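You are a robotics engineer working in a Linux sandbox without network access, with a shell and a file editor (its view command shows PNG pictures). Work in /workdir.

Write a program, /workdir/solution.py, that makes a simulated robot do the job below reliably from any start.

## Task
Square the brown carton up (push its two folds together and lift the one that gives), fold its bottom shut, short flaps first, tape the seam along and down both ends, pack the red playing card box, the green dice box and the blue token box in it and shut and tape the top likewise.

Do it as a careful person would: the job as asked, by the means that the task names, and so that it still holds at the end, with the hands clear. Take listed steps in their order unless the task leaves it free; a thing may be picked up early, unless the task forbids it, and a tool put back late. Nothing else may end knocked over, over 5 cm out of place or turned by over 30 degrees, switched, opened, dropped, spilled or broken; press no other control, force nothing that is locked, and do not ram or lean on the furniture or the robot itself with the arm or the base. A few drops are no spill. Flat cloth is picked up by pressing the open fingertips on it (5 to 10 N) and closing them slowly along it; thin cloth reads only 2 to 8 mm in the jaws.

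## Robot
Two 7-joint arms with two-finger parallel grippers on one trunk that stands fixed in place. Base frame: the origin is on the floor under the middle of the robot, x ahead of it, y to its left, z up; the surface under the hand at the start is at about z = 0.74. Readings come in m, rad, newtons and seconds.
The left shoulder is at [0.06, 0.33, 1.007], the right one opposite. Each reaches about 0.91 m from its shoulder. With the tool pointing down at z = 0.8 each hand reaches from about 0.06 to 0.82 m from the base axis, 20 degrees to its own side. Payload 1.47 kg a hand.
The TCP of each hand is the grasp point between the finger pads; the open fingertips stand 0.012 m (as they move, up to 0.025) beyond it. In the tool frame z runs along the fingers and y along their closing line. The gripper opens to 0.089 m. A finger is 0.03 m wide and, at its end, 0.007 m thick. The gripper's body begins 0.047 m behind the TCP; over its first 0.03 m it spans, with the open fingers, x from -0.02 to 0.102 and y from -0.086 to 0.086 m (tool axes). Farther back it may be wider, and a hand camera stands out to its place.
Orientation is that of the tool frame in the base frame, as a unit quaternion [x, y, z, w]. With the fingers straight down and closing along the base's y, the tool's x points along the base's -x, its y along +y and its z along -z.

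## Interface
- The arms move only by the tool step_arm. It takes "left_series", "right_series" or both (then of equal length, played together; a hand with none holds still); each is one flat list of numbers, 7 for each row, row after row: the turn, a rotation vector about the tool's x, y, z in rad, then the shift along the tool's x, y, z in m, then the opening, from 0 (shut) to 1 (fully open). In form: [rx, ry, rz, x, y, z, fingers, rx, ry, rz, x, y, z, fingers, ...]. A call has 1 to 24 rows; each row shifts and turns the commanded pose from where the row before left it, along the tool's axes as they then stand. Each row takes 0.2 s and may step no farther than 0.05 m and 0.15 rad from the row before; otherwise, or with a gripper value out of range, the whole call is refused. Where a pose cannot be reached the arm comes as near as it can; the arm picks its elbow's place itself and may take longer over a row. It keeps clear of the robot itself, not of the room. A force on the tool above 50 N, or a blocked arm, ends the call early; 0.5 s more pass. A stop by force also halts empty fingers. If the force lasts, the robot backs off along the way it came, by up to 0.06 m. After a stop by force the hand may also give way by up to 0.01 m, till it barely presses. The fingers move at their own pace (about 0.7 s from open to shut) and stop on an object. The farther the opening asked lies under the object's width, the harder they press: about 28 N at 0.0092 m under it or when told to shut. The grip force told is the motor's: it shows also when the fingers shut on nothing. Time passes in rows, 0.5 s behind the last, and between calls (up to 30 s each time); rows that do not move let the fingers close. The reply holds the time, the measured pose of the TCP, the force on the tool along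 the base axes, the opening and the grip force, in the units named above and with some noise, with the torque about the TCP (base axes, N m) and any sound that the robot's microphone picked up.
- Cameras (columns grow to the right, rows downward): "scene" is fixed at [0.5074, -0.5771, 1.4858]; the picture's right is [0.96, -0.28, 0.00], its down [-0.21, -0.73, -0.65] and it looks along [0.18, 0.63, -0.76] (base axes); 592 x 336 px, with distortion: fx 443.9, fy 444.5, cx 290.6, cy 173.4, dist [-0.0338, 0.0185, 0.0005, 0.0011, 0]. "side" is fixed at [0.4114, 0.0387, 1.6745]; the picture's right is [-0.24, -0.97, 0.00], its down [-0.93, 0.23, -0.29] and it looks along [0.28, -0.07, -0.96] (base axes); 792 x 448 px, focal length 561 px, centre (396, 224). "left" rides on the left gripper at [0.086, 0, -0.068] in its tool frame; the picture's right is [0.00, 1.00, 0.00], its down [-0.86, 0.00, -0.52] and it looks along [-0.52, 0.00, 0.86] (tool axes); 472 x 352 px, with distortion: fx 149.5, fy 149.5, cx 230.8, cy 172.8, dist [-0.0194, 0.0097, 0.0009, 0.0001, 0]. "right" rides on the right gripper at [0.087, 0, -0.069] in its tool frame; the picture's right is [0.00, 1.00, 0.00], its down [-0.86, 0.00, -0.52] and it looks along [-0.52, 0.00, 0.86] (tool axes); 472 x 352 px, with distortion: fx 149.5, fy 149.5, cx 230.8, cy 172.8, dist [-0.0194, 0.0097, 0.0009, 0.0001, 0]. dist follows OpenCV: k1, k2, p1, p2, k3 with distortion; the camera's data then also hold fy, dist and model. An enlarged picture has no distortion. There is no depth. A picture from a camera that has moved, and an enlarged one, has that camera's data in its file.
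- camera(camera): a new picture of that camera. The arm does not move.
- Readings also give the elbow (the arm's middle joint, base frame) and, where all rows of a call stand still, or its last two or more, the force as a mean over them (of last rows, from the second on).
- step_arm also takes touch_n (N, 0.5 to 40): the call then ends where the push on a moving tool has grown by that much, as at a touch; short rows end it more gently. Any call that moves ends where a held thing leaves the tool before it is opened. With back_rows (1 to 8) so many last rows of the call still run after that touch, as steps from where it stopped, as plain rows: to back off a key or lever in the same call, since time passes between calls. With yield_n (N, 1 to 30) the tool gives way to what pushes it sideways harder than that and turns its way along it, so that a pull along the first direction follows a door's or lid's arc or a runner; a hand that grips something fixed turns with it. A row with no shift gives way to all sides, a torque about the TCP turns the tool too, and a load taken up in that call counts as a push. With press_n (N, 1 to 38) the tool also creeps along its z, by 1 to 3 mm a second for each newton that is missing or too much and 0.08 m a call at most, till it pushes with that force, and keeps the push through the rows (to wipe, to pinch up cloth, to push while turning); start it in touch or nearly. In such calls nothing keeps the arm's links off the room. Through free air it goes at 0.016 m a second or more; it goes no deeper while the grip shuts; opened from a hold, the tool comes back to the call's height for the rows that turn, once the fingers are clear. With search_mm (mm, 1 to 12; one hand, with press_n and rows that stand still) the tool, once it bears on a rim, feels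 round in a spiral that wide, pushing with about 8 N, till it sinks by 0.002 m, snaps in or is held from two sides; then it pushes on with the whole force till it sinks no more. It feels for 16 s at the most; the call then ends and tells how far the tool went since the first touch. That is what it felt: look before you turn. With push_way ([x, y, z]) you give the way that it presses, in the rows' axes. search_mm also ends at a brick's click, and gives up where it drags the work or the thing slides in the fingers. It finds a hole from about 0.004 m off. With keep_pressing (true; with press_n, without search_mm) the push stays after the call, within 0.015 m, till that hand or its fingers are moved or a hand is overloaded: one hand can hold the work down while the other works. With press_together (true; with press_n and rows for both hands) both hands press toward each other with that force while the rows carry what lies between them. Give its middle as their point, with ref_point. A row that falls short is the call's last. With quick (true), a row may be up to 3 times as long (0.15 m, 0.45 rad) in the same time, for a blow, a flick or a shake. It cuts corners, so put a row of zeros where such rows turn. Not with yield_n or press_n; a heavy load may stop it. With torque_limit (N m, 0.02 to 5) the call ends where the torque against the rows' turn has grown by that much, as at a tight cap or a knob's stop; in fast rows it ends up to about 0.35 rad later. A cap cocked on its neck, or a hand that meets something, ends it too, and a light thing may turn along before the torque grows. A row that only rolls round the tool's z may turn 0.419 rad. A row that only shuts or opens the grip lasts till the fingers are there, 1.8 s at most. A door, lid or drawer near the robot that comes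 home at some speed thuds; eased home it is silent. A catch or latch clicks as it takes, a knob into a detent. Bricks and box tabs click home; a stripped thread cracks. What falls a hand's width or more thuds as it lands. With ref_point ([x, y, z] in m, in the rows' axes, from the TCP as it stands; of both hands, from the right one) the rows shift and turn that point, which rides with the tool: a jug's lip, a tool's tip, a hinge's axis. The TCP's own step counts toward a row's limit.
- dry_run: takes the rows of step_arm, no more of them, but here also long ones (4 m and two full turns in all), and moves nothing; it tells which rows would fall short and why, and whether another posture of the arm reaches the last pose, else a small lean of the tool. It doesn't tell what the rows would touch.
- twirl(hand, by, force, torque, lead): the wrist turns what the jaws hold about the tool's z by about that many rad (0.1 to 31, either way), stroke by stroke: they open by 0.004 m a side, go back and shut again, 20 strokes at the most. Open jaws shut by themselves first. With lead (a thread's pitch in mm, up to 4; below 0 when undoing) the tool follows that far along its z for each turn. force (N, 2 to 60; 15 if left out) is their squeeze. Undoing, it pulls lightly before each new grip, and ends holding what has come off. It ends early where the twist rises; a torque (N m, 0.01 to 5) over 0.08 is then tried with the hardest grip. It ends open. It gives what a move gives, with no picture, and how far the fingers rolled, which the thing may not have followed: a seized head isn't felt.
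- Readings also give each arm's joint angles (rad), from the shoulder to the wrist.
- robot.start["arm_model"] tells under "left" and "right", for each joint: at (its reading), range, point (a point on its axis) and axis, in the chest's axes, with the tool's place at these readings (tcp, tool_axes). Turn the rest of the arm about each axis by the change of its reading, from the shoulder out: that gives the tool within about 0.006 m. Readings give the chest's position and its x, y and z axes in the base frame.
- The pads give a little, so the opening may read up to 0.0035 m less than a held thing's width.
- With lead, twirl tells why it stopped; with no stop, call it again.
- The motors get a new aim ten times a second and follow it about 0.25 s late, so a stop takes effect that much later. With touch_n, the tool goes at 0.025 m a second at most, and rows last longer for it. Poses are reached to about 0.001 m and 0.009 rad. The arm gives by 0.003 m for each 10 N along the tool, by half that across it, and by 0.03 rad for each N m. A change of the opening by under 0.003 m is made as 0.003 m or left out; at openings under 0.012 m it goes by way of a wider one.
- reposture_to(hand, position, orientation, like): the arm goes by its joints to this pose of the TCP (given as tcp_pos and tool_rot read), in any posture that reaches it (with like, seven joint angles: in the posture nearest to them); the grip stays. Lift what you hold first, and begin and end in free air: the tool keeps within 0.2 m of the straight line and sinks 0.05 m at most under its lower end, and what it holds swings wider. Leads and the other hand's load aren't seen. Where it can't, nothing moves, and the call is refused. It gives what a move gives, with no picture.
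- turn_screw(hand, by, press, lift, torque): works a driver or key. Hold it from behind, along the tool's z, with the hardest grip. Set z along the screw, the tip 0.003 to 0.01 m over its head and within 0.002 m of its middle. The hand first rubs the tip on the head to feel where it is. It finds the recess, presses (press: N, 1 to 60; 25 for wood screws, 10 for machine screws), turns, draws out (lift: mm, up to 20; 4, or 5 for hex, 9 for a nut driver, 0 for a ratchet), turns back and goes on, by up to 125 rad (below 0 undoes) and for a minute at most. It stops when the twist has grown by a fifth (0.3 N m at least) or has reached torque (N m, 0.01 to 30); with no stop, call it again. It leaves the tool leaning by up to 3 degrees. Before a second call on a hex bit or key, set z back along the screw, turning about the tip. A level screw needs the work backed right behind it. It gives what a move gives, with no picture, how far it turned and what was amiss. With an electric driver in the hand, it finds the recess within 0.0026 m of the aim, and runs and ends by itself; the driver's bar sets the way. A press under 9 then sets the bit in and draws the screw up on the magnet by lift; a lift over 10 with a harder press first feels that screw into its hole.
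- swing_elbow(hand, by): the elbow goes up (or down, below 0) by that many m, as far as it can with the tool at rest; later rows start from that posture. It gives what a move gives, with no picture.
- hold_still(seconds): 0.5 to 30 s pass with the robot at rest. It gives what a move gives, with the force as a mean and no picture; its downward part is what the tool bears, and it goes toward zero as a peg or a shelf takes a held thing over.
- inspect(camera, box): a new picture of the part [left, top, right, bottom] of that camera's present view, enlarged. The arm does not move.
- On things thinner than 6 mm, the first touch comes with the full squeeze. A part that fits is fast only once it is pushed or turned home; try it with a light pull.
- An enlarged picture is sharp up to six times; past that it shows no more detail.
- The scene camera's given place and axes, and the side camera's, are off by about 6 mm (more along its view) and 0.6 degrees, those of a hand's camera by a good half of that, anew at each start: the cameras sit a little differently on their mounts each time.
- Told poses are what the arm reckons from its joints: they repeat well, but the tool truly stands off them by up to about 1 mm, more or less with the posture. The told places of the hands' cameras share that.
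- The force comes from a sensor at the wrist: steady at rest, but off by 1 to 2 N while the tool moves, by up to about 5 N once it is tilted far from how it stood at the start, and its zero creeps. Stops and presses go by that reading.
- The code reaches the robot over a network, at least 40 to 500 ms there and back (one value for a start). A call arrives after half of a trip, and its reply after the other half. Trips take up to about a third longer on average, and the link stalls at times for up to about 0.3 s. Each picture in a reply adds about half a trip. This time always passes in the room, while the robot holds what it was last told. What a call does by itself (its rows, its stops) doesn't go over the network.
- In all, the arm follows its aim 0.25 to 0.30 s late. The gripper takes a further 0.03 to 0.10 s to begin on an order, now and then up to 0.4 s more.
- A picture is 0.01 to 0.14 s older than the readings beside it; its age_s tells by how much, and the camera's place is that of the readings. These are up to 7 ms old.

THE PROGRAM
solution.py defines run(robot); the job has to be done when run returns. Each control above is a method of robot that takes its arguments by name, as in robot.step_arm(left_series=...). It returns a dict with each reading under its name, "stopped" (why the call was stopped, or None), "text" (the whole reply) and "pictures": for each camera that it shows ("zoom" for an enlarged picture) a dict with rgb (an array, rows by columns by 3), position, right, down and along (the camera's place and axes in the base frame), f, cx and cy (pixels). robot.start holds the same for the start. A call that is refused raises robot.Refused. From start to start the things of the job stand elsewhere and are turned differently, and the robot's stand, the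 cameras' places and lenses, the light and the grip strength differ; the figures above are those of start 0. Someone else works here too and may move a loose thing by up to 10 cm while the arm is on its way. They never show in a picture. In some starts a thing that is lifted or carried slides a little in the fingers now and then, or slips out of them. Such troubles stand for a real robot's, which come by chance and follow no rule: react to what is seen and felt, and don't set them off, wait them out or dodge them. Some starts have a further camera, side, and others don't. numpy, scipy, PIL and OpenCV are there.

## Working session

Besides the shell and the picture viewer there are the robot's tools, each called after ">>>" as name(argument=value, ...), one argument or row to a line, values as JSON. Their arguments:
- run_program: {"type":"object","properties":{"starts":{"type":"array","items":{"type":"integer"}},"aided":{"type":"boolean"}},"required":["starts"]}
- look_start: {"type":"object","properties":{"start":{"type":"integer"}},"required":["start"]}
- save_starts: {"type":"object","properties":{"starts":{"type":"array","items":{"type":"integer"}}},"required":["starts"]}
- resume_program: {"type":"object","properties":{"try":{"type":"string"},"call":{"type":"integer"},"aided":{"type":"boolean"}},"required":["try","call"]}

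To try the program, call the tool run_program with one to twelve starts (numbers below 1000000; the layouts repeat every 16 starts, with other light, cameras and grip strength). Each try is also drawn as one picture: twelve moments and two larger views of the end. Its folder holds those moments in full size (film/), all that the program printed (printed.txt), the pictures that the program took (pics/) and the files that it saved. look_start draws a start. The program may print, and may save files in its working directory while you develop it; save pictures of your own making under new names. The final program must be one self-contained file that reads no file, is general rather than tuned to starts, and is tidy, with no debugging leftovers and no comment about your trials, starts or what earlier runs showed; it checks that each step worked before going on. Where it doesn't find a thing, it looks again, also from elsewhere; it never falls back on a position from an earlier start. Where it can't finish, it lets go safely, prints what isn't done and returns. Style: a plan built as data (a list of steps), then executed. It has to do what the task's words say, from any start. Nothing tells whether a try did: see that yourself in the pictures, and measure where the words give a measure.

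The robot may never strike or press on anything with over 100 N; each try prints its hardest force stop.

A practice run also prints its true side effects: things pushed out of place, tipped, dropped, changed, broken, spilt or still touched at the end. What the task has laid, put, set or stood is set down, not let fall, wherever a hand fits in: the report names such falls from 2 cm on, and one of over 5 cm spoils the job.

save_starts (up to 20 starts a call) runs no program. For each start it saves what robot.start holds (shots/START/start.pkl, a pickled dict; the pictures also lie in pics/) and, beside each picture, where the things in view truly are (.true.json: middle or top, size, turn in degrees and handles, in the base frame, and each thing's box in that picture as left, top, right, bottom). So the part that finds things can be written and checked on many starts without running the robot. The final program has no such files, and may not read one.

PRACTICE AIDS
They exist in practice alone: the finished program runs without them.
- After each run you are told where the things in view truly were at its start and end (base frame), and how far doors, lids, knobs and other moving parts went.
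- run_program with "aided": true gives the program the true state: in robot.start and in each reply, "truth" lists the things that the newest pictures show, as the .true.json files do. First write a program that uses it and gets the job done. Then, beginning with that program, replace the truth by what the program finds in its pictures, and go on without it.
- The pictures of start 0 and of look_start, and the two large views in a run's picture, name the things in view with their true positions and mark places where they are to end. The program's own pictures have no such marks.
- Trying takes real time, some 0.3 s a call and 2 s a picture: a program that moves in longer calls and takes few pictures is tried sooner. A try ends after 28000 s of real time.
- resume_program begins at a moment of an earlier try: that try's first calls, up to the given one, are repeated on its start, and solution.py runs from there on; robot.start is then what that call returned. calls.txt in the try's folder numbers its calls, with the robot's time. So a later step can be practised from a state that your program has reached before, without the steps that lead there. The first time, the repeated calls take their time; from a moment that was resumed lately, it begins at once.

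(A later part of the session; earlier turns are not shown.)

```bash
cd /workdir; cat src/k_tape.py
```

```text
# ---------------------------------------------------------------------------- steps: taping

ON_END, ON_LID = END + ROLLER_RADIUS, ROLLER_RADIUS
# The roller's way: along, height, the gun's lean, and which way the surface faces (None round a corner).
STRIP_START = [(ON_END, -0.065, 5, 90), (ON_END, -0.036, 5, 90), (ON_END, -0.008, 5, 90), (ON_END, 0.002, 5, None),
               (0.108, 0.012, 5, None), (0.093, ON_LID + 0.003, 5, None), (0.093, ON_LID, 5, 0), (0.07, ON_LID, 5, 0),
               (0.045, ON_LID, 5, 0)]
STRIP_REST = [(0.02, ON_LID, 10, 0), (-0.005, ON_LID, 12, 0), (-0.03, ON_LID, 18, 0), (-0.055, ON_LID, 28, 0),
              (-0.078, ON_LID, 38, 0), (-0.095, ON_LID, 46, 0), (-0.111, 0.009, 49, None), (-ON_END - 0.004, -0.002, 49, None),
              (-ON_END - 0.004, -0.01, 49, None)]
STRIP_END = [(-ON_END, height, 49, -90) for height in (-0.01, -0.03, -0.05, -0.067)]
ROLLER_FORCE = 6.5


def strip_way(bench):
    return [taping(bench.carton, bench.stance, GUN_HELD, *where) for *where, _ in STRIP_START + STRIP_REST + STRIP_END]


def way_to_carton(bench, held=GUN_HELD):
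    return gun_way(bench.rig.arms["right"], bench.places["gun"], bench.carton, held, bench.others("gun"))


def gun_in_hand(bench):
    """How the gun hangs in the fingers. If that is not to be seen, it is taken to have slid to the end of its handle."""
    with suppress(Failure):
        return bench.in_hand("right", GUN_GRASP, (0.0, 0.03, 0.06, 0.09))
    return GUN_HELD.moved(0.09 * GUN_HELD.rot[:, 0])


def slide_of(held):
    """How far the gun has slid in the fingers: toward its nose, to its left and up."""
    return GUN_GRASP.rot @ (held.pos - GUN_HELD.pos)


def firmly_held(bench):
    """How the gun hangs in the fingers, if that will do for taping."""
    held = gun_in_hand(bench)
    if any(abs(slide_of(held)[:2]) > (0.03, 0.008)):
        bench.rig.lost.add("gun")
        raise Failure("the tape gun has slid in the fingers")
    return held


def carry_gun(bench, way):
    """Takes the gun along the rest of a way, from wherever on it the hand is."""
    rig = bench.rig
    rig.move(right=way[np.argmax([np.sum(pose.rot * rig.aim["right"].rot) for pose in way]):])
    rig.settle("right")


def withdraw_gun(bench):
    """Takes the gun from wherever it is at the carton back over the lid, and down beside the right end."""
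    rig, place, held = bench.rig, bench.carton, gun_in_hand(bench)
    along, _, height = place.local(rig.aim["right"].pos + rig.aim["right"].rot @ (held.pos + held.rot @ GUN_ROLLER))
    if along < ON_END:
        rig.shift("right", max(MIDDLE[bench.stance] + LID + ON_LID + SKIM - height, 0) * Z, step=0.025)
        rig.move(step=0.025, right=[taping(place, bench.stance, held, onward, ON_LID + SKIM, lean)
                                    for onward, lean in ((0, 10), (ON_END + 0.015, 5)) if onward > along])
    if rig.move(step=0.005, touch=5, right=way_to_carton(bench, held)[-1]):
        rig.shift("right", SKIM * Z, step=0.006)


def seize_gun(bench, name, pose, *widths):
    rig = bench.rig
    rig.settle("right")
    if rig.move(step=0.01, touch=10, right=pose):
        raise Failure(f"the hand meets something above the {TITLES[name]}")
    rig.seize("right", name, 0.0)
    if not min(widths) - 0.004 < rig.width("right") < max(widths) + 0.004:
        rig.holding["right"] = None
        raise Failure(f"it is not the {TITLES[name]} that is between the fingers")


def hang_gun(bench):
    """Lifts the fallen gun by the tail of its handle, which pivots in the fingers till the gun hangs."""
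    rig, arm, side = bench.rig, bench.rig.arms["right"], -1 if bench.rests["gun"] == TIPPED else 1
    cramped = hand_room(on_tail(bench.places["gun"], side, 0, 0), bench.others("gun")) < 0.015

    def lifting(angle, grip=0.0):
        return on_tail(bench.places["gun"], side, angle, cramped * side * 30 * cos(angle), grip)

    bench.step_aside("right")
    rig.approach(right=[arm.lifted(on_tail(bench.places["gun"], side, 35, 0), 0.3), lifting(0), arm.within_reach(lifting(90))])
    if not bench.sight("gun", "right"):
        raise Failure("the tape gun is not where it was")
    rig.move(right=arm.lifted(lifting(0, 0.5), 0.2))
    seize_gun(bench, "tail", lifting(0, 0.5), HANDLE_WIDTH, HANDLE_DEPTH)
    rig.move(step=0.012, right=[arm.within_reach(lifting(angle)) for angle in range(15, 91, 15)])


def way_on_edge(bench):
    """The hand's way with the roll of the gun on edge to the free room at its home."""
    arm = bench.rig.arms["right"]
    grasp, goal = (on_roll(place, bench.rests["gun"]) for place in (bench.places["gun"], bench.home.shifted(GUN_HANDLE[0])))
    way = subdivided({"right": grasp}, {"right": [grasp, *arm.way_round(grasp, goal)]}, 0.04, 0.24)["right"]
    points = (edge_points(bench.blocks("gun"), 0.02) - grasp.pos) @ grasp.rot
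    swept = np.concatenate([points @ pose.rot.T + pose.pos for pose in way])
    lift = 0.08 if clearance(swept + 0.08 * Z, bench.blocks("carton")) > 0.02 else bench.top + 0.03
    return [arm.within_reach(pose.moved(lift * Z)) for pose in way] + [arm.within_reach(goal)]


def fetch_gun(bench):
    """Takes the gun that stands on edge by its roll, which is high above whatever lies around, and carries it to its home."""
    rig, way = bench.rig, way_on_edge(bench)
    grasp = on_roll(bench.places["gun"], bench.rests["gun"]).opened(1.0)
    rig.approach(right=[rig.arms["right"].lifted(grasp, FREE_AIR), grasp, *way])
    rig.move(right=way[0].opened(1.0))
    seize_gun(bench, "roll", grasp, ROLL_WIDTH)
    rig.move(step=0.012, turn=0.08, right=way[:-1])


def stand_gun(bench):
    *_, above, standing = way_on_edge(bench)
    bench.rig.move(step=0.012, turn=0.08, right=above)
    bench.rig.lower("right", standing, 1.0, 0.03)
    bench.rig.move(step=0.012, right=above.opened(1.0))


def raise_tail(bench):
    """Rolls the gun that stands on edge forward: from its tail onto its nose, or from there till it hangs."""
    rig, arm, rest = bench.rig, bench.rig.arms["right"], bench.rests["gun"]

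    def cost(tilt):
        way = tail_way(arm, bench.places["gun"], rest, tilt)
        return (strain(rig, [{"right": pose} for pose in way]) + (tilt / 30) ** 2
                + lacking([hand_room(pose, bench.others("gun")) for pose in way], 0.03, 0.005))

    before, grasp, *rising = tail_way(arm, bench.places["gun"], rest, min(range(-45, 46, 15), key=cost))
    rig.approach(right=[arm.lifted(before, FREE_AIR), before, grasp, *rising])
    rig.move(step=0.02, right=before)
    seize_gun(bench, "tail", grasp, HANDLE_DEPTH if rest == TAIL_DOWN else HANDLE_WIDTH)
    rig.move(step=0.012, turn=0.08, right=rising)
    if rest == TAIL_DOWN:
        rig.release("right", grasp.grip)


def lay_gun(bench):
    """Sets the nose of the hanging gun down at its home, and lowers the handle so that the gun lies on its right side."""
    rig, arm = bench.rig, bench.rig.arms["right"]
    laying = [on_tail(bench.home.shifted(-0.06), 1, angle, 46) for angle in range(90, 0, -15)]
    passing = np.linspace(rig.aim["right"].pos, laying[0].pos) * (1, 1, 0) + (TABLE + 0.08) * Z
    height = 0.37 if clearance(passing, bench.blocks("carton")) > 0.12 else 0.33 + bench.top
    rig.rise(height, ["right"], step=0.015)
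    ways = [subdivided(rig.aim, {"right": arm.way_round(rig.aim["right"], arm.lifted(laying[0], height), laps)}, 0.06, 0.24)
            for laps in (0, -1, 1)]  # the wrist may be wound up either way
    way = min((way["right"] for way in ways), key=lambda way: arm.effort(rig.joints("right"), way, (-30, 90), ()))
    rig.move(step=0.02, turn=0.08, right=[*way, laying[0].moved(0.04 * Z)])
    rig.move(step=0.004, touch=2, right=laying[0])
    slack = rig.aim["right"].pos - laying[0].pos
    rig.move(step=0.008, right=[pose.moved(slack) for pose in laying])
    rig.move(step=0.004, touch=12, right=on_tail(bench.home, 1, 3, 46))  # the nose slides home
    rig.lower("right", on_tail(bench.home, 1, 0, 46), 0.55)
    rig.move(step=0.02, right=on_gun(bench.home, 0.14))
    bench.places["gun"], bench.rests["gun"] = bench.home, FLAT


def grasp_gun(bench, onward):
    """Lifts the lying gun just off the table by its handle, in a posture that suits the way onward."""
    rig, place = bench.rig, bench.places["gun"]
    rig.rise(FREE_AIR, ["right"])
    rig.approach(right=[rig.arms["right"].within_reach(on_gun(place, 0.28)), on_gun(place), *onward])
    rig.move(right=on_gun(place, 0.14))
    if not bench.sight("gun", "right"):
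        bench.seek(["gun"])
        raise Failure("the tape gun is not where it was")
    if "gun" not in rig.lost:
        bench.home = bench.places["gun"]
    rig.move(right=on_gun(bench.places["gun"], 0.07))
    bench.confirm("gun", ["right"])
    seize_gun(bench, "gun", on_gun(bench.places["gun"]), HANDLE_WIDTH)
    rig.shift("right", SKIM * Z, step=0.006)


def carry_gun_home(bench):
    """Takes the gun back the way it came and lays it down."""
    rig, home = bench.rig, bench.home
    bench.places["gun"] = home
    way = way_to_carton(bench, gun_in_hand(bench))[::-1]
    rig.ease_elbow("right", way, (-12, 70))
    carry_gun(bench, way)
    laid = on_gun(home.shifted(*-slide_of(gun_in_hand(bench))[:2]), grip=0.0)
    rig.move(step=0.005, touch=12, right=laid.moved(0.01 * Z))  # a drooping nose touches first
    rig.lower("right", laid, GUN_GRASP.grip)
    rig.move(step=0.02, right=on_gun(home, 0.14))


def recover_gun(bench):
    """Brings the gun to its home from wherever it is, and checks that it lies there."""
    rig, arm, home = bench.rig, bench.rig.arms["right"], bench.home
    for _ in range(5):
        if rig.holding["right"]:
            {"gun": carry_gun_home, "roll": stand_gun, "tail": lay_gun}[rig.holding["right"]](bench)
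        if bench.rests["gun"] in EDGE_SLOPES or not bench.sight("gun", "right"):
            bench.seek(["gun"])
        place, rest = bench.places["gun"], bench.rests["gun"]
        if rest == FLAT and place.is_near(home, 0.035, 20):
            rig.lost.discard("gun")
            return
        rig.lost.add("gun")
        if rest == FLAT and place.is_near(home, 0.18, 70) and hand_room(on_gun(place), bench.others("gun")) > 0.015:
            grasp_gun(bench, [on_gun(home)])
        elif rest not in EDGE_SLOPES:
            hang_gun(bench)
        elif place.is_near(home.shifted(GUN_HANDLE[0]), 0.1, 40) or arm.stretch(on_roll(place, rest)) > FULL_STRETCH - 0.015:
            raise_tail(bench)
        else:
            fetch_gun(bench)
    raise Failure("the tape gun does not lie at its home")


def take_gun(bench):
    if "gun" in bench.rig.lost:
        recover_gun(bench)
    if not bench.rig.holding["right"]:
        grasp_gun(bench, way_to_carton(bench) + ([] if bench.attempt % 2 else strip_way(bench)))
        carry_gun(bench, way_to_carton(bench))


def roll_strip(bench, held):
    """Rolls one strip up the right end, along the seam and down the left end. The left hand makes way once the tape holds."""
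    rig, place, push = bench.rig, bench.carton, ROLLER_FORCE
    rig.move(rest=2, right=taping(place, bench.stance, held, ON_END + 0.015, -0.062, 5))
    rig.tare("right")
    gun, left = partial(taping, place, bench.stance, firmly_held(bench)), partial(on_lid, place, bench.stance)

    def roll_along(way):
        nonlocal push
        for *where, facing in way:
            if facing is None:
                rig.move(step=0.007, right=gun(*where))
                push = ROLLER_FORCE
                continue
            for _ in range(4):
                rig.move(step=0.007, turn=0.06, rest=2, right=gun(*where, facing, push))
                missing = ROLLER_FORCE - rig.force("right") @ (Z * cos(facing) + place.along * sin(facing))
                push += np.clip(0.8 * missing, -5, 5)
                if missing < 2:
                    break
            else:
                raise Failure("the roller does not bear on the carton")

    rig.sounds.clear()
    roll_along(STRIP_START)
    if "rip" not in rig.sounds:
        raise Failure("the tape has not taken hold")
    bench.doubts, bench.angles[:] = [bench.state], 90
    rig.move(step=0.02, rest=2, left=[left(*SEAM_HOLD, 0.3, 0.025), left(*SIDE_HOLD, 0.0, 0.025), left(*SIDE_HOLD, 0.0, 0.008)])
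    rig.tare("left")
    rig.bear(lambda gap: {"left": left(*SIDE_HOLD, 0.0, gap)}, -0.009, 21, -0.022)
    roll_along(STRIP_REST)
    rig.tare("right")
    roll_along(STRIP_END)
    for lean in (43, 39, 35, 31):  # till the blade has cut the tape
        if [sound for sound in rig.sounds if sound in ("rip", "snap")][-1:] == ["rip"]:
            rig.move(step=0.005, turn=0.05, rest=2, right=gun(*STRIP_END[-1][:2], lean, -90, push))
    rig.move(step=0.006, right=gun(-ON_END - 0.02, -0.066, 35))
    rig.move(left=[left(*SIDE_HOLD, 0.0, 0.02), left(*SIDE_HOLD, 0.0, 0.04).moved(0.03 * place.across)])


def lay_strip(bench):
    """Takes the gun to the carton, holds the long flaps down with the left hand and tapes them."""
    take_gun(bench)
    rig, held = bench.rig, firmly_held(bench)
    carry_gun(bench, way_to_carton(bench, held))
    rig.ease_elbow("right", strip_way(bench), (-5, 65))
    left = partial(on_lid, bench.view_carton(["left"]), bench.stance)
    rig.approach((25, 85), left=[left(*SEAM_HOLD, 0.75, 0.12), left(*SEAM_HOLD, 0, 0), left(*SIDE_HOLD, 0, 0)])
    bench.confirm("carton", ["left"])
    rig.move(rest=2, left=left(*SEAM_HOLD, 0.75, 0.05))
    rig.tare("left")
    rig.move(step=0.005, left=[left(*SEAM_HOLD, grip, gap) for grip, gap in ((0.65, 0.02), (0.5, 0), (0.3, -0.003))])
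    rig.bear(lambda gap: {"left": left(*SEAM_HOLD, 0.2, gap)}, -0.009, 17, -0.02)
    try:
        roll_strip(bench, held)
    finally:
        if rig.holding["right"]:
            rig.back_off("right")
            withdraw_gun(bench)
    bench.view_carton(["left"])
    if not bench.taped:
        raise Failure("the flaps have sprung open")


def tape(bench):
    """Lays a strip. If the gun is lost once the tape holds, the look at the seam will tell whether it needs another."""
    if bench.rig.holding["right"] or not bench.taped:
        lay_strip(bench)


def return_gun(bench):
    rig, arm = bench.rig, bench.rig.arms["right"]
    recover_gun(bench)
    above = arm.within_reach(Pose(bench.home.at(height=FREE_AIR), tool_axes(-Z, bench.home.along), 1.0))
    rig.move(right=arm.way_round(rig.aim["right"], above))
    rig.approach(right=[beside(bench.carton, FREE_AIR)["right"]])


def seam_is_taped(bench):
    """Compares the colour on the seam with the board's beside it, along the lid and down both ends."""
    run, across = np.meshgrid(np.linspace(-0.135, 0.135, 55), (-0.017, 0.017, -0.031, 0.031))
    height = MIDDLE[bench.stance] + LID - np.maximum(abs(run) - END, 0)
    points = bench.carton.world(np.dstack([np.clip(run, -END, END), across, height])).reshape(-1, 3)
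    covered = False
    for hand in HANDS:
        view = bench.rig.picture(hand, points, 0.02)
        tones = view.tones_at(points).reshape(*run.shape, 3) * EDGE_WEIGHTS
        seen = view.shows(points, bench.blocks("carton")).reshape(run.shape).all(0)
        covered |= seen & (np.linalg.norm(tones[:2] - tones[2:], axis=-1).mean(0) > 0.11)
    return bench.taped and all(part.mean() > 0.5 for part in (covered[:5], covered[9:28], covered[28:-9], covered[-5:]))


def look_over(bench):
    """Looks at the seam from both ends, and lays another strip if a part of it is bare."""
    empty_hands(bench)
    bench.view_carton()
    if not seam_is_taped(bench):
        lay_strip(bench)
        return_gun(bench)
        raise Failure("a part of the seam was bare")
```

View /workdir/runs/101_start119/film.png

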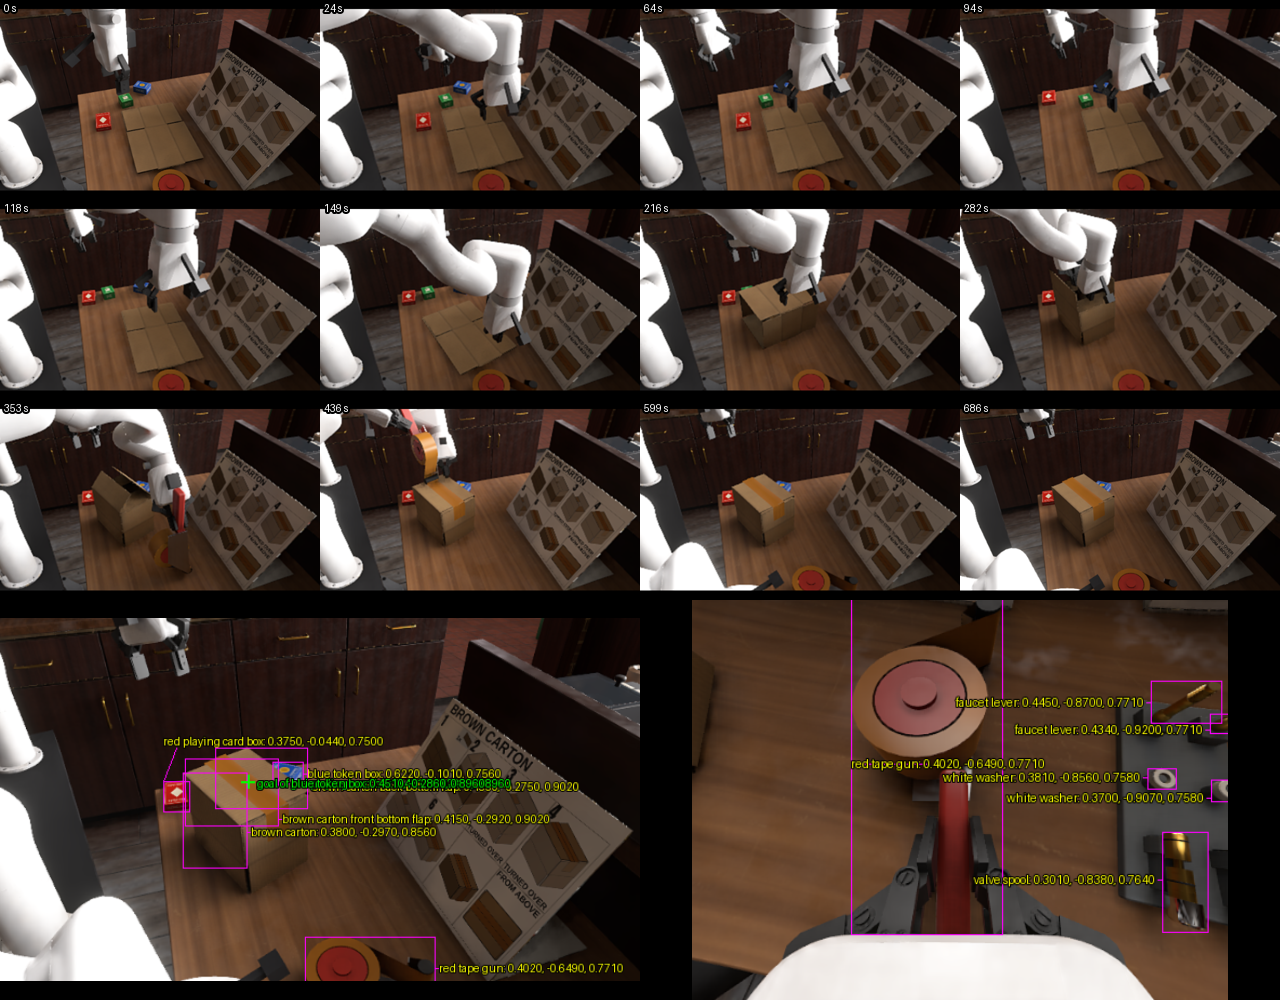

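```bash
cd /workdir; cat src/e_rig.py; sed -n 225,262p runs/101_start119/calls.txt | cut -c1-420; ls runs/101_start119
```

```text
# ---------------------------------------------------------------------------- the robot

class Rig:
    """The robot: it takes its hands along paths of poses, and pictures with their cameras."""

    def __init__(self, robot):
        self.robot = robot
        self.troubles = (Failure, robot.Refused, ValueError)
        self.reading = dict(robot.start)
        self.arms = {hand: Arm(hand, robot.start["arm_model"][hand], np.array(robot.start["chest position"])) for hand in HANDS}
        self.aim = {hand: self.measured(hand, 1.0) for hand in HANDS}
        self.lens = {hand: View.of(robot.start["pictures"][hand]).placed(pose.rot.T, -pose.pos @ pose.rot)
                     for hand, pose in self.aim.items()}
        self.mount_error = {hand: np.zeros(6) for hand in HANDS}
        self.zero = {hand: np.zeros(3) for hand in HANDS}
        self.holding = dict.fromkeys(HANDS)
        self.lost = set()      # what has slipped in or from the fingers and is not yet set right
        self.sounds = []
        self.obstacles = list  # gives the blocks that the arms keep away from

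    def call(self, name, **arguments):
        reply = getattr(self.robot, name)(**arguments)
        self.reading.update(reply)
        for line in re.findall(r"heard: (.*)", reply["text"]):
            self.sounds += re.findall(r"\w+", line)
        return reply

    def measured(self, hand, grip=None):
        rot = Rotation.from_quat(self.reading[hand + "_tool_rot"]).as_matrix()
        return Pose(np.array(self.reading[hand + "_tcp_pos"]), rot, self.aim[hand].grip if grip is None else grip)

    def force(self, hand):
        return self.reading[hand + "_wrist_force"] - self.zero[hand]

    def tare(self, *hands):
        self.zero.update({hand: np.array(self.reading[hand + "_wrist_force"]) for hand in hands})

    def width(self, hand):
        return self.reading[hand + "_gripper_width"]

    def joints(self, hand):
        return np.array(self.reading[hand + "_joint angles"])

    def move(self, step=0.04, turn=0.13, rest=0, touch=None, **ways):
        """Takes hands through their poses, in time with each other. True where a touch ended the move."""
        ways = {hand: way if isinstance(way, list) else [way] for hand, way in ways.items()}
        return self.play({hand: path + path[-1:] * rest for hand, path in subdivided(self.aim, ways, step, turn).items()}, touch)

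    def play(self, paths, touch):
        arguments = {"touch_n": touch} if touch else {}
        while any(paths.values()):
            for hand, path in paths.items():
                rows = []
                for pose in path[:24]:
                    last, self.aim[hand] = self.aim[hand], pose
                    rows += [*turn_vector(last.rot.T @ pose.rot), *(pose.pos - last.pos) @ last.rot, pose.grip]
                arguments[hand + "_series"] = [float(number) for number in rows]
            reply = self.call("step_arm", **arguments)
            stop = reply["stopped"]
            if stop or "out of reach" in reply["text"]:
                self.aim.update({hand: self.measured(hand) for hand in paths})
                if not stop:
                    raise Failure("a hand cannot reach its place")
                if "held thing left" not in stop:
                    if touch and "as much as was asked" in stop:
                        return True
                    raise Failure("the arm was stopped: " + stop)
                self.check_holds()
                row = re.search(r"row (\d+)", stop)
                done = int(row.group(1)) if row else 24
                return self.move(step=0.02, touch=touch, **{hand: path[done:] or path[-1:] for hand, path in paths.items()})
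            self.check_holds()
            paths = {hand: path[24:] for hand, path in paths.items()}
        return False

    def check_holds(self):
        for hand, name in self.holding.items():
            if name and self.width(hand) < self.aim[hand].grip * FULL_OPENING + 0.0015:
                self.holding[hand] = None
                self.lost.add(name)
                raise Failure(f"the {TITLES[name]} is not between the fingers")

    def shift(self, hand, by, **options):
        return self.move(**{hand: self.aim[hand].moved(by)}, **options)

    def bear(self, poses_at, gaps, force, deepest):
        """Narrows a gap for each hand in `poses_at(gap)` until they push with a force. Returns these gaps."""
        outward = {hand: unit(pose.pos - poses_at(0)[hand].pos) for hand, pose in poses_at(0.01).items()}
        gaps, give, last = np.broadcast_to(gaps, len(outward)), 0.00045, None
        for _ in range(10):
            self.move(step=0.004, rest=2, **{hand: poses_at(gap)[hand] for hand, gap in zip(outward, gaps)})
            missing = force - np.array([self.force(hand) @ way for hand, way in outward.items()])
            if abs(missing.mean()) < 1.5:
                return gaps
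            if gaps.max() <= deepest and missing.mean() > 0:
                break
            if last and missing.mean() * last < 0:
                give /= 1 - missing.mean() / last
            gaps, last = np.maximum(gaps - np.clip(missing * give, -0.005, 0.005), deepest), missing.mean()
        raise Failure("the hands do not meet what they should press on")

    def grip(self, **openings):
        self.move(**{hand: self.aim[hand].opened(grip) for hand, grip in openings.items()})

    def seize(self, hand, name, grip):
        self.holding[hand] = name
        self.grip(**{hand: grip})

    def release(self, hand, opening):
        self.holding[hand] = None
        self.grip(**{hand: opening})

    def lower(self, hand, pose, opening, tolerance=0.018):
        """Lowers what a hand holds until it bears, which it should do near a pose, and opens the fingers."""
        self.move(step=0.004, touch=3, **{hand: pose.moved(-0.008 * Z)})
        if self.aim[hand].pos[2] > pose.pos[2] + tolerance:
            raise Failure(f"the {TITLES[self.holding[hand]]} meets something on its way down")
        self.release(hand, opening)

    def back_off(self, *hands):
        """Takes hands off what they press on. They keep only what they are meant to hold."""
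        self.settle(*hands)
        poses = {}
        for hand in hands:
            pose, force = self.aim[hand], np.maximum(self.force(hand), (-np.inf, -np.inf, 0))
            caught = not self.holding[hand] and self.width(hand) > pose.grip * FULL_OPENING + 0.002
            poses[hand] = pose.moved(0.015 * force / max(np.linalg.norm(force), 5)).opened(1.0 if caught else pose.grip)
        self.move(step=0.004, **poses)

    def settle(self, *hands):
        """In free air: takes the measured pose as the start of the next move, which then makes up for any drift."""
        self.aim.update({hand: self.measured(hand) for hand in hands})

    def approach(self, elbow=(-12, 70), **ways):
        """In free air: takes hands to the first poses of their ways, in postures that suit the rest of these ways."""
        for hand, way in ways.items():
            arm, joints = self.arms[hand], self.joints(hand)
            high = arm.lifted(way[0] if len(ways) == 1 else way[0]._replace(pos=self.aim[hand].pos), FREE_AIR)
            effort = partial(arm.effort, elbow=elbow, obstacles=self.obstacles())
            direct, anew = (subdivided({hand: start}, {hand: lead + way}, 0.08, 0.25)[hand]
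                            for start, lead in ((self.aim[hand], arm.way_round(self.aim[hand], way[0])), (high, [])))
            options = [(effort(joints, direct), ())]
            if options[0][0] > 2:
                options += [(2 + effort(start, anew) + 0.15 * np.sum((start - joints)[:6] ** 2), tuple(start))
                            for swivel in np.linspace(elbow[0], elbow[1] - 10, 5) for start in arm.postures(high, swivel)]
            cost, start = min(options)
            if cost == np.inf:
                raise Failure("a hand cannot reach its place")
            if start:
                self.rise(FREE_AIR, ways)
                self.reposture(hand, high, np.array(start))
        self.move(**{hand: self.arms[hand].way_round(self.aim[hand], way[0]) for hand, way in ways.items()})
        self.settle(*ways)

    def ease_elbow(self, hand, way, elbow):
        """In free air: swings the elbow, as far as the robot will, to where the arm follows a way with most ease.

        It goes bit by bit, so that the hand stays where it is.
        """
        arm, pose, joints = self.arms[hand], self.aim[hand], self.joints(hand)
        path, swings = subdivided({hand: pose}, {hand: way}, 0.08, 0.25)[hand], [[joints]]
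        for end, step in zip(elbow, (-8, 8)):
            swing = [joints]
            for swivel in np.arange(arm.swivel(joints) + step, end, step):
                swing = swing + [arm.solve(swing[-1], pose, swivel)]
                if (swing[-1] is None or arm.room(swing[-1]).min() < 0.12
                        or np.linalg.norm(arm.forward(np.mean(swing[-2:], 0))[0] - pose.pos) > 0.008):
                    break
                swings.append(swing)
        best = min(swings, key=lambda swing: arm.effort(swing[-1], path, elbow, self.obstacles()) + len(swing) / 8)
        with suppress(Failure):
            for joints in best[1:]:
                self.reposture(hand, pose, joints)

    def reposture(self, hand, pose, joints):
        """Goes to a pose by the joints, if need be in stages."""
        arm = self.arms[hand]
        start = self.joints(hand)
        for parts in (1, 2, 4):
            try:
                for share in np.arange(1, parts + 1) / parts:
                    like = start + share * (joints - start)
                    pos, rot = (pose.pos, pose.rot) if share == 1 else arm.forward(like)[:2]
                    pos = np.r_[pos[:2], max(pos[2], min(pose.pos[2], self.aim[hand].pos[2]))]
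                    stop = self.call("reposture_to", hand=hand, position=pos.tolist(), like=like.tolist(),
                                     orientation=Rotation.from_matrix(rot).as_quat().tolist())["stopped"]
                    self.settle(hand)
                    if stop:
                        raise Failure("the arm was stopped: " + stop)
                return
            except self.robot.Refused:
                start = self.joints(hand)
        raise Failure("the arm finds no way to its next posture")

    def rise(self, height, hands=HANDS, **options):
        """Takes hands straight up to a height over the table, if they are lower."""
        low = {hand: self.arms[hand].lifted(self.aim[hand], height) for hand in hands
               if self.aim[hand].pos[2] < TABLE + height - 0.01}
        if low:
            self.move(**low, **options)

    def picture(self, hand, points=None, margin=0.0):
        """A new picture from a hand's camera, enlarged to show the given points with a margin around them."""
        poses = {each: self.measured(each, self.width(each) / FULL_OPENING) for each in HANDS}
        lens = self.lens[hand].placed(poses[hand].rot, poses[hand].pos)
        low, high = np.zeros(2), lens.size
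        if points is not None:
            pixels = lens.project(np.concatenate([points + margin * way for way in (X, Y, -X, -Y)]))
            low = np.clip(pixels.min(0) - 4, 0, lens.size - 60)
            high = np.clip(pixels.max(0) + 4, low + 60, lens.size)
        view = View.of(self.call("inspect", camera=hand, box=[int(edge) for edge in (*low, *high)])["pictures"]["zoom"])
        view.in_the_way = [block for pose in poses.values() for block in hand_blocks(pose)[1:]]
        return corrected(view, poses[hand], self.mount_error[hand])
225 533.8 s step_arm
226 535.2 s step_arm
227 536.3 s inspect
228 538.8 s step_arm
229 539.3 s inspect
230 542.6 s step_arm
231 544.0 s step_arm
232 545.4 s step_arm
233 545.9 s inspect
234 548.3 s step_arm
235 548.9 s inspect
236 552.4 s step_arm
237 554.0 s step_arm
238 555.4 s step_arm
239 556.6 s inspect
240 558.9 s step_arm
241 559.4 s inspect
242 562.8 s step_arm
243 564.2 s step_arm
244 565.6 s step_arm
245 566.2 s inspect
246 568.6 s step_arm
247 569.1 s inspect
248 572.5 s step_arm
249 573.9 s step_arm
250 575.5 s step_arm
251 576.7 s inspect
252 579.1 s step_arm
253 579.6 s inspect
254 582.9 s step_arm
255 584.4 s step_arm
256 585.6 s step_arm
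257 586.0 s inspect
258 588.5 s step_arm
259 589.0 s inspect
260 592.3 s step_arm
261 593.8 s step_arm
262 595.3 s step_arm
calls.txt
film
film.png
pics
printed.txt
solution.py
```

```bash
cd /workdir; sed -n 190,226p runs/101_start119/calls.txt | tr '\n' ';'; ls runs/101_start119/pics | tail -90 | grep png | tr '\n' ' '; cat dev/x_set.py; cat dev/build.py; ls dev/x_*
```

```text
190 455.8 s step_arm;191 457.6 s step_arm;192 459.4 s step_arm;193 461.4 s step_arm;194 462.0 s inspect;195 464.8 s step_arm;196 469.0 s step_arm;197 475.0 s step_arm;198 478.8 s step_arm;199 483.9 s step_arm;200 484.4 s inspect;201 485.5 s inspect;202 488.2 s reposture_to;203 489.5 s reposture_to;204 495.9 s step_arm;205 499.1 s step_arm;206 499.7 s inspect;207 503.2 s step_arm;208 504.6 s step_arm;209 506.0 s step_arm;210 508.5 s step_arm;211 509.7 s inspect;212 512.5 s reposture_to;213 513.8 s reposture_to;214 515.6 s reposture_to;215 517.5 s reposture_to;216 518.8 s step_arm;217 519.3 s inspect;218 522.6 s step_arm;219 524.1 s step_arm;220 525.5 s step_arm;221 526.0 s inspect;222 528.5 s step_arm;223 529.0 s inspect;224 532.4 s step_arm;225 533.8 s step_arm;226 535.2 s step_arm;165_zoom.png 171_zoom.png 173_zoom.png 180_zoom.png 183_zoom.png 187_zoom.png 195_zoom.png 235_zoom.png 242_zoom.png 243_zoom.png 248_zoom.png 253_zoom.png 260_zoom.png 264_zoom.png 266_zoom.png 270_zoom.png 273_zoom.png 277_zoom.png 279_zoom.png 283_zoom.png 285_zoom.png 289_zoom.png 292_zoom.png 296_zoom.png 298_zoom.png 302_zoom.png 304_zoom.png 308_zoom.png 310_zoom.png 315_zoom.png 317_zoom.png 321_zoom.png 323_zoom.png 327_zoom.png 329_zoom.png 334_zoom.png 336_zoom.png 340_zoom.png 342_zoom.png 346_zoom.png 348_zoom.png 352_zoom.png 355_zoom.png 359_zoom.png 361_zoom.png def before(bench):
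    rig=bench.rig; rig.holding=dict.fromkeys(HANDS); rig.aim={h:rig.measured(h,min(rig.width(h)/FULL_OPENING,1)) for h in HANDS}; COUNT[0]=int(CFG['call'])
    if 'lost' in CFG: rig.lost.add(CFG['lost'])
    if 'mount' in CFG: rig.mount_error=pickle.load(open('/workdir/dev/mount_%s.pkl'%CFG['mount'],'rb'))
    rig.tare(*HANDS)
    for k in ('carton','gun',*BOXES):
        if k in CFG: bench.places[k]=Place(*eval(CFG[k]))
    if 'gun' in CFG: bench.home=bench.places['gun']
    if 'stance' in CFG: bench.state=(bench.carton,CFG['stance'],(90,0,0,0,0),90)
"""usage: build.py [final] | [scratch.py] [key=value ...]   -> /workdir/solution.py"""
import sys,glob
src=''.join(open(f).read() for f in sorted(glob.glob('/workdir/src/*.py')))
args=sys.argv[1:]
if args!=['final']:
    cfg=dict(a.split('=',1) for a in args if '=' in a)
    src+='\n\nCFG=%r\n'%cfg+open('/workdir/dev/harness.py').read()
    for a in args:
        if '=' not in a: src+='\n'+open('/workdir/dev/'+a).read()
open('/workdir/solution.py','w').write(src); compile(src,'solution.py','exec')
dev/x_a.py
dev/x_carry.py
dev/x_drop.py
dev/x_fall.py
dev/x_fall2.py
dev/x_lost.py
dev/x_rec.py
dev/x_roll.py
dev/x_rollpics.py
dev/x_set.py
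dev/x_slid.py
dev/x_slide.py
dev/x_sq.py
dev/x_survey.py
```

```bash
cd /workdir; cat src/z_plan.py; cat src/g_bench.py
```

```text
# ---------------------------------------------------------------------------- the plan

def take_hands_clear(bench):
    bench.rig.rise(FREE_AIR)


class Step(NamedTuple):
    title: str
    action: object
    arguments: tuple = ()


PLAN = [
    Step("find the carton", find_carton),
    Step("find the tape gun, the boxes and the free room", find_the_rest),
    Step("clear a place to work", clear_work_place),
    Step("slide the carton clear", make_room),
    Step("square the carton", square),
    Step("stand it bottom up", roll, ("on flaps",)),
    Step("fold the bottom's short flaps", fold_short_flaps),
    Step("fold the bottom's long flaps", fold_long_flaps),
    Step("take the tape gun", take_gun),
    Step("tape the bottom", tape),
    Step("put the gun back", return_gun),
    Step("look the bottom over", look_over),
    Step("lay the carton on its side", roll, ("lying",)),
    Step("stand it upright", roll, ("upright",)),
    Step("spread the top's long flaps", spread_flaps),
    Step("pack the red playing card box", pack, ("red",)),
    Step("pack the green dice box", pack, ("green",)),
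    Step("pack the blue token box", pack, ("blue",)),
    Step("fold the top's short flaps", fold_short_flaps),
    Step("fold the top's long flaps", fold_long_flaps),
    Step("take the tape gun again", take_gun),
    Step("tape the top", tape),
    Step("put the gun back for good", return_gun),
    Step("look the top over", look_over),
    Step("take the hands clear", take_hands_clear),
]
ATTEMPTS = 9


def let_go(bench):
    """Takes the hands off the work and up into free air; one that holds the tape gun stays low."""
    rig = bench.rig
    with suppress(*rig.troubles):
        rig.back_off(*HANDS)
        rig.rise(FREE_AIR, [hand for hand in HANDS if rig.holding[hand] != "gun"], step=0.015)


def empty_hands(bench):
    for name in filter(None, list(bench.rig.holding.values())):
        if name in BOXES:
            return_box(bench, name)
        else:
            return_gun(bench)


def restore(bench):
    """Brings the standing carton back to the work place if it has got far from it."""
    if bench.stance != "lying" and "gun" not in bench.rig.lost:
        goal = work_place(bench)
        if not bench.carton.is_near(goal, 0.04, 12):
            empty_hands(bench)
            roll(bench, bench.stance)


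def perform(bench, step):
    """Tries a step a few times, each time from what is then to be seen. True if it worked."""
    for bench.attempt in range(ATTEMPTS):
        try:
            if bench.attempt % 2:
                restore(bench)
            step.action(bench, *step.arguments)
            return True
        except bench.rig.troubles as trouble:
            print(f"{step.title}: {trouble}")
            let_go(bench)
    return False


def run(robot):
    bench = Bench(Rig(robot))
    for index, step in enumerate(PLAN):
        if not perform(bench, step):
            perform(bench, Step("put down what the hands hold", empty_hands))
            print("Not done: " + "; ".join(step.title for step in PLAN[index:]))
            return
    print("The carton is packed and taped.")


# ---------------------------------------------------------------------------- what is known of the table

WALLS, NEAR, RIGHT, FAR, LEFT = range(5)  # the carton's angles: between its walls, and the folds of its upper flaps
NEAREST = Place(0.2, -0.25, 0)            # the robot's stand keeps the table from coming nearer than this

# Where the hands survey the table from: x, the left and the right hand's y, and how far their cameras are turned outward.
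LOOKOUTS = ((0.47, 0.04, -0.55, 90), (0.56, 0.14, -0.38, 90), (0.45, 0.04, -0.55, 175), (0.40, -0.06, -0.66, 90))


class Bench:
    """Where the things are and what state the carton is in, kept up to date by looking."""

    def __init__(self, rig):
        self.rig = rig
        self.places = {}
        self.front = NEAREST     # the table's front edge, heading into the table
        self.leftmost = None     # how far to the left along that edge the table is known to go
        self.stance = "lying"
        self.angles = np.array([2.0, 0, 0, 0, 0])
        self.lower = 0           # the fold of the lower flaps
        self.doubts = []         # other states that the carton may be in
        self.packed = []         # the boxes that are done
        self.rests = dict.fromkeys(("gun", *BOXES), FLAT)
        self.home = None         # the place that the gun was taken from
        self.grasp = None        # of the box that was picked up last
        self.attempt = 0         # how often the present step has been tried before
        rig.obstacles = partial(self.blocks, "carton", "leaflet")

    @property
    def carton(self):
        return self.places["carton"]

    @carton.setter
    def carton(self, place):
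        for name in self.packed:
            box = self.places[name]
            self.places[name] = place.shifted(*self.carton.local(box.at())[:2], box.yaw - self.carton.yaw)
        self.places["carton"] = place

    @property
    def state(self):
        return self.carton, self.stance, self.angles.copy(), self.lower

    @state.setter
    def state(self, state):
        self.carton, self.stance, self.angles[:], self.lower = state

    @property
    def taped(self):
        """Only tape holds the upper long flaps flat."""
        return self.angles[NEAR] == self.angles[FAR] == 90

    @property
    def top(self):
        """The height of the carton's highest point."""
        return edge_points(self.blocks("carton"), 0.03)[:, 2].max() - TABLE

    def floor(self, name, place):
        """The height of what a thing rests on at a place: the table, the carton's bottom or a box packed before it."""
        along, across, _ = abs(self.carton.local(place.at()))
        if self.stance != "upright" or along > END or across > FLANK:
            return 0.0
        earlier = self.blocks(*itertools.takewhile(lambda other: other != name, self.packed))
        return max([block.centre[2] + block.half[2] - TABLE for block in earlier
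                    if block.gap(place.at(height=block.centre[2] - TABLE)) < 0.01], default=BOARD)

    def shape_at(self, name, place, rest):
        return gun_blocks(rest) if name == "gun" else box_blocks(box_size(name, rest), self.floor(name, place))

    def shape(self, name):
        if name == "carton":
            return carton_blocks(self.stance, self.angles[0], self.angles[1:], self.lower)
        return leaflet_blocks() if name == "leaflet" else self.shape_at(name, self.places[name], self.rests[name])

    def likely_rests(self, name):
        return (FLAT, TIPPED) if name in self.rig.lost else (FLAT,)

    def blocks(self, *names):
        return [block for name in names if name in self.places for block in stood(self.shape(name), self.places[name])]

    def others(self, *names):
        return self.blocks(*(name for name in self.places if name not in names))

    def overviews(self):
        """Pictures of the whole table from high up, each time with two more from elsewhere."""
        views = []
        self.rig.rise(0.35)
        for x, *ys, turn in LOOKOUTS:
            ways = {hand: [Pose(np.array([x, y, TABLE + 0.37]), tool_axes(-Z, heading(-SIDE[hand] * turn)), 1.0)]
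                    for hand, y in zip(HANDS, ys) if not self.rig.holding[hand]}
            self.rig.approach(**ways)
            views += [self.rig.picture(hand) for hand in ways]
            yield views

    def sight(self, name, hand, reaches=(0.025, 0.15)):
        """Looks for the gun or a box near its known place, from where the hand is. True if it is there.

        A lost gun has to match well at first, since one that stands on edge looks somewhat like one that lies.
        """
        needed = 0.55 if name in BOXES else max(0.66 - 0.03 * self.attempt, 0.45) if name in self.rig.lost else 0.45
        for reach in reaches:
            known, found = self.places[name], []
            views = [self.rig.picture(hand, edge_points(self.blocks(name), 0.02), reach + 0.02).without_print(known.at())]
            views[0].in_the_way += self.blocks("carton")[:8]
            for rest in self.likely_rests(name):
                look = look_of(name, rest, self.floor(name, known))
                place, contrast = spot(views, look, known, reach, self.blocks(*{"gun", "red"} - {name, *self.packed}))
                outline = Outline(partial(self.shape_at, name, place, rest), spacing=0.005)
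                fit = outline.refine(views, outline.search(views, place, 0.018, 12 if name == "gun" else 90, 0.003, 4))
                if fit.support > needed and contrast > 0.2 and (name in BOXES or self.handle_shows(views, fit.place, rest)):
                    found.append((fit.support - 0.05 * (rest != FLAT), fit.place, rest))
            if found:
                _, self.places[name], self.rests[name] = max(found)
                return True
        return False

    def handle_shows(self, views, place, rest):
        """Whether some pictures are red where the handle of a gun at a place would be."""
        handle, *others = stood(gun_blocks(rest), place) + self.blocks("carton")
        points = handle.centre + np.linspace(-0.055, 0.055, 12)[:, None] * handle.axes[:, 0]
        redness = np.concatenate([(view.tones_at(points) @ REDNESS)[view.shows(points, others)] for view in views])
        return np.sum(redness > 0.4) >= 0.7 * len(redness)

    def glance_around(self):
        """Notes where the gun and the boxes on the table now lie, as far as the hands see them from where they are."""
        for name in ("gun", *BOXES):
            if name not in self.packed:
                self.sight(name, self.nearest_hand(self.places[name]))

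    def nearest_hand(self, place):
        empty = [hand for hand in HANDS if not self.rig.holding[hand]]
        return min(empty, key=lambda hand: abs(self.rig.aim[hand].pos[1] - place.y))

    def in_hand(self, hand, grasped, slides=(0.0,)):
        """How the thing in a hand hangs, as a pose in the tool's axes.

        `grasped` is the hand at the thing lying at the origin; `slides` tell roughly how far ahead the thing may have slid.
        """
        name, pose = self.rig.holding[hand], self.rig.measured(hand)
        rot = grasped.rot @ pose.rot.T
        shape = self.shape_at(name, Place(0, 0, 0), self.rests[name])
        points = (edge_points(stood(shape, Place(0, 0, 0)), 0.02) - grasped.pos) @ rot + pose.pos
        views = [self.rig.picture(hand, points, 0.02).without_print(pose.pos).placed(rot, grasped.pos - rot @ pose.pos)]

        def hanging(droop, sunk):
            pivot, spin = grasped.pos - TABLE * Z, turn_matrix(np.radians(droop) * grasped.rot[:, 1])
            return spin, pivot - spin @ pivot - 0.001 * sunk * Z

        outline = Outline(lambda *slip: [block.placed(*hanging(*slip)) for block in shape], (0, 0), 0.004)
        shapes = list(itertools.product(range(-12, 13, 4), range(-3, 10, 3)))
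        fit = max((outline.refine(views, outline.search(views, Place(slide, 0, 0), 0.015, 0, 0.003, shapes=shapes))
                   for slide in slides), key=attrgetter("support"))
        if fit.support < 0.4:
            raise Failure(f"the {TITLES[name]} is not in the hand as it should be")
        spin, shift = hanging(*fit.angles)
        return Pose((fit.place.world(shift) - grasped.pos) @ grasped.rot, grasped.rot.T @ fit.place.axes @ spin, pose.grip)

    def spot_on_table(self, views, name, rest, ruled_out=()):
        beyond = stood([Block(-0.42 * X, (0.4, 1.0, 0.05))], self.front)
        around = (self.carton.toward(self.home, 0.5), 0.5) if name == "gun" and self.home else (Place(0.55, -0.25, 0), 0.65)
        return spot(views, look_of(name, rest), *around, [*beyond, *ruled_out])

    def pick_out(self, name, views):
        """Takes a closer look at the two likeliest places of a thing in some overviews. True if it is at one of them."""
        known, ruled_out = dict(self.places), self.blocks(*{"gun"} - {name})
        for _ in range(2):
            spots = [self.spot_on_table(views, name, rest, ruled_out) for rest in self.likely_rests(name)]
            self.places[name], self.rests[name] = max(spots, key=itemgetter(1))[0], FLAT
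            ruled_out += self.blocks(name)
            if self.sight(name, self.nearest_hand(self.places[name]), (0.025,)):
                return True
        self.places = known
        return name == "gun" and name in self.rig.lost and len(views) > 2 and self.pick_out_on_edge(views)

    def pick_out_on_edge(self, views):
        """Matches a gun that stands on edge with overviews from several places. True if it is there."""
        found, reds = [], [view.only(HUES["gun"][0]) for view in views]
        for rest in EDGE_SLOPES:
            outline, guess = Outline(partial(gun_blocks, rest)), self.spot_on_table(views, "gun", rest, self.blocks("red"))[0]
            fit = outline.refine(views, outline.search(views + 2 * reds, guess, 0.048, 180, 0.004, 5))
            if fit.support > 0.55 and self.handle_shows(views, fit.place, rest):
                found.append((fit.support, fit.place, rest))
        if found:
            _, self.places["gun"], self.rests["gun"] = max(found)
        return bool(found)

    def seek(self, names):
        """Looks all over the table for the gun or for boxes."""
        missing = names
        for views in self.overviews():
            missing = [name for name in missing if not self.pick_out(name, views)]
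            if not missing:
                return views
        raise Failure("not found: " + ", ".join(TITLES[name] for name in missing))

    def fit_carton(self, views, reach, turn, choices):
        """Matches the carton with pictures. The angles that have choices are measured, the others kept."""
        def build(*free):
            angles = self.angles.copy()
            angles[list(choices)] = free
            strip = tape_blocks(self.stance) if self.taped else []
            return carton_blocks(self.stance, angles[0], angles[1:], self.lower) + strip

        coarse, fine = (Outline(build, self.angles[list(choices)], spacing) for spacing in (0.014, 0.008))
        place = self.carton if reach < 0.03 else coarse.search(views, self.carton, reach, turn, 0.008, 5)
        shapes = [(angle, *coarse.angles[1:]) for angle in choices.get(WALLS, ())]
        place = coarse.search(views, place, 0.02 + 0.001 * len(shapes), 12, shapes=shapes)
        if choices:
            coarse.angles = coarse.bend(views, place, dict(enumerate(choices.values())))
            place = coarse.search(views, place, 0.008, 3, 0.002, 1.5)
            coarse.angles = coarse.bend(views, place, dict(enumerate(choices.values())))
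        return fine.refine(views, place, coarse.angles)

    def likeliest(self, hands, choices, reach, turn):
        """Of the states that the carton may be in, the one that new pictures bear out best, after how well they do."""
        states = (*self.doubts, self.state)
        views = [self.rig.picture(hand, edge_points(self.blocks("carton"), 0.03), reach) for hand in hands]
        found = []
        for self.state in states:
            fit = self.fit_carton(views, reach, turn, choices)
            self.carton, self.angles[list(choices)] = fit.place, fit.angles
            found.append((fit.support, self.state))
        self.state = states[-1]
        return max(found, key=itemgetter(0))

    def sight_carton(self, hands=HANDS, choices=None, around=(0.13, 40)):
        """Looks for the carton from where the hands are: at its known place and, unless it is plainly there, around it."""
        look, known = partial(self.likeliest, hands, choices or {}), self.state
        support, state = look(0.02, 12)
        if support < 0.6:
            self.state = look(*around)[1]
            support, state = max((support, state), look(0.02, 12), key=itemgetter(0))
        seen = support > 0.46
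        self.state, self.doubts = (state, []) if seen else (known, self.doubts)
        return seen

    def stand_by(self, hands=HANDS, rise=0.0):
        """Takes hands to their places above the carton's ends."""
        height = max(self.top, 0.12) + 0.08 + rise
        poses = beside(self.carton._replace(yaw=np.clip(self.carton.yaw, -115, -70)), height)
        self.rig.rise(height - 0.03, hands)
        self.rig.approach(**{hand: [self.rig.arms[hand].within_reach(poses[hand])] for hand in hands})

    def step_aside(self, working):
        """Lifts both hands over the flaps and takes the idle one out of the way."""
        idle = HANDS[working == "left"]
        self.rig.rise(0.24)
        aside = np.array([0.45, -0.48 * SIDE[idle] - 0.12, TABLE + 0.33])
        self.rig.approach(**{idle: [Pose(aside, tool_axes(-Z, -SIDE[idle] * Y), 1.0)]})

    def view_carton(self, hands=HANDS, choices=None):
        """Measures the carton from above its ends, if need be from higher up and farther around."""
        for rise, around in ((0.0, (0.13, 40)), (0.12, (0.2, 60))):
            self.stand_by(hands, rise)
            if self.sight_carton(hands, choices, around):
                return self.carton
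        raise Failure("the carton is not to be seen as it should stand")

    def confirm(self, name, hands=HANDS):
        """A last look before touching a thing."""
        before = self.places[name]
        seen = self.sight_carton(hands) if name == "carton" else self.sight(name, hands[0])
        after = self.places[name]
        if not seen or before.distance(after) > 0.008 or abs(wrap(after.yaw - before.yaw, 90)) > 6:
            raise Failure(f"the {TITLES[name]} is not where it was")
        self.places[name] = before
```

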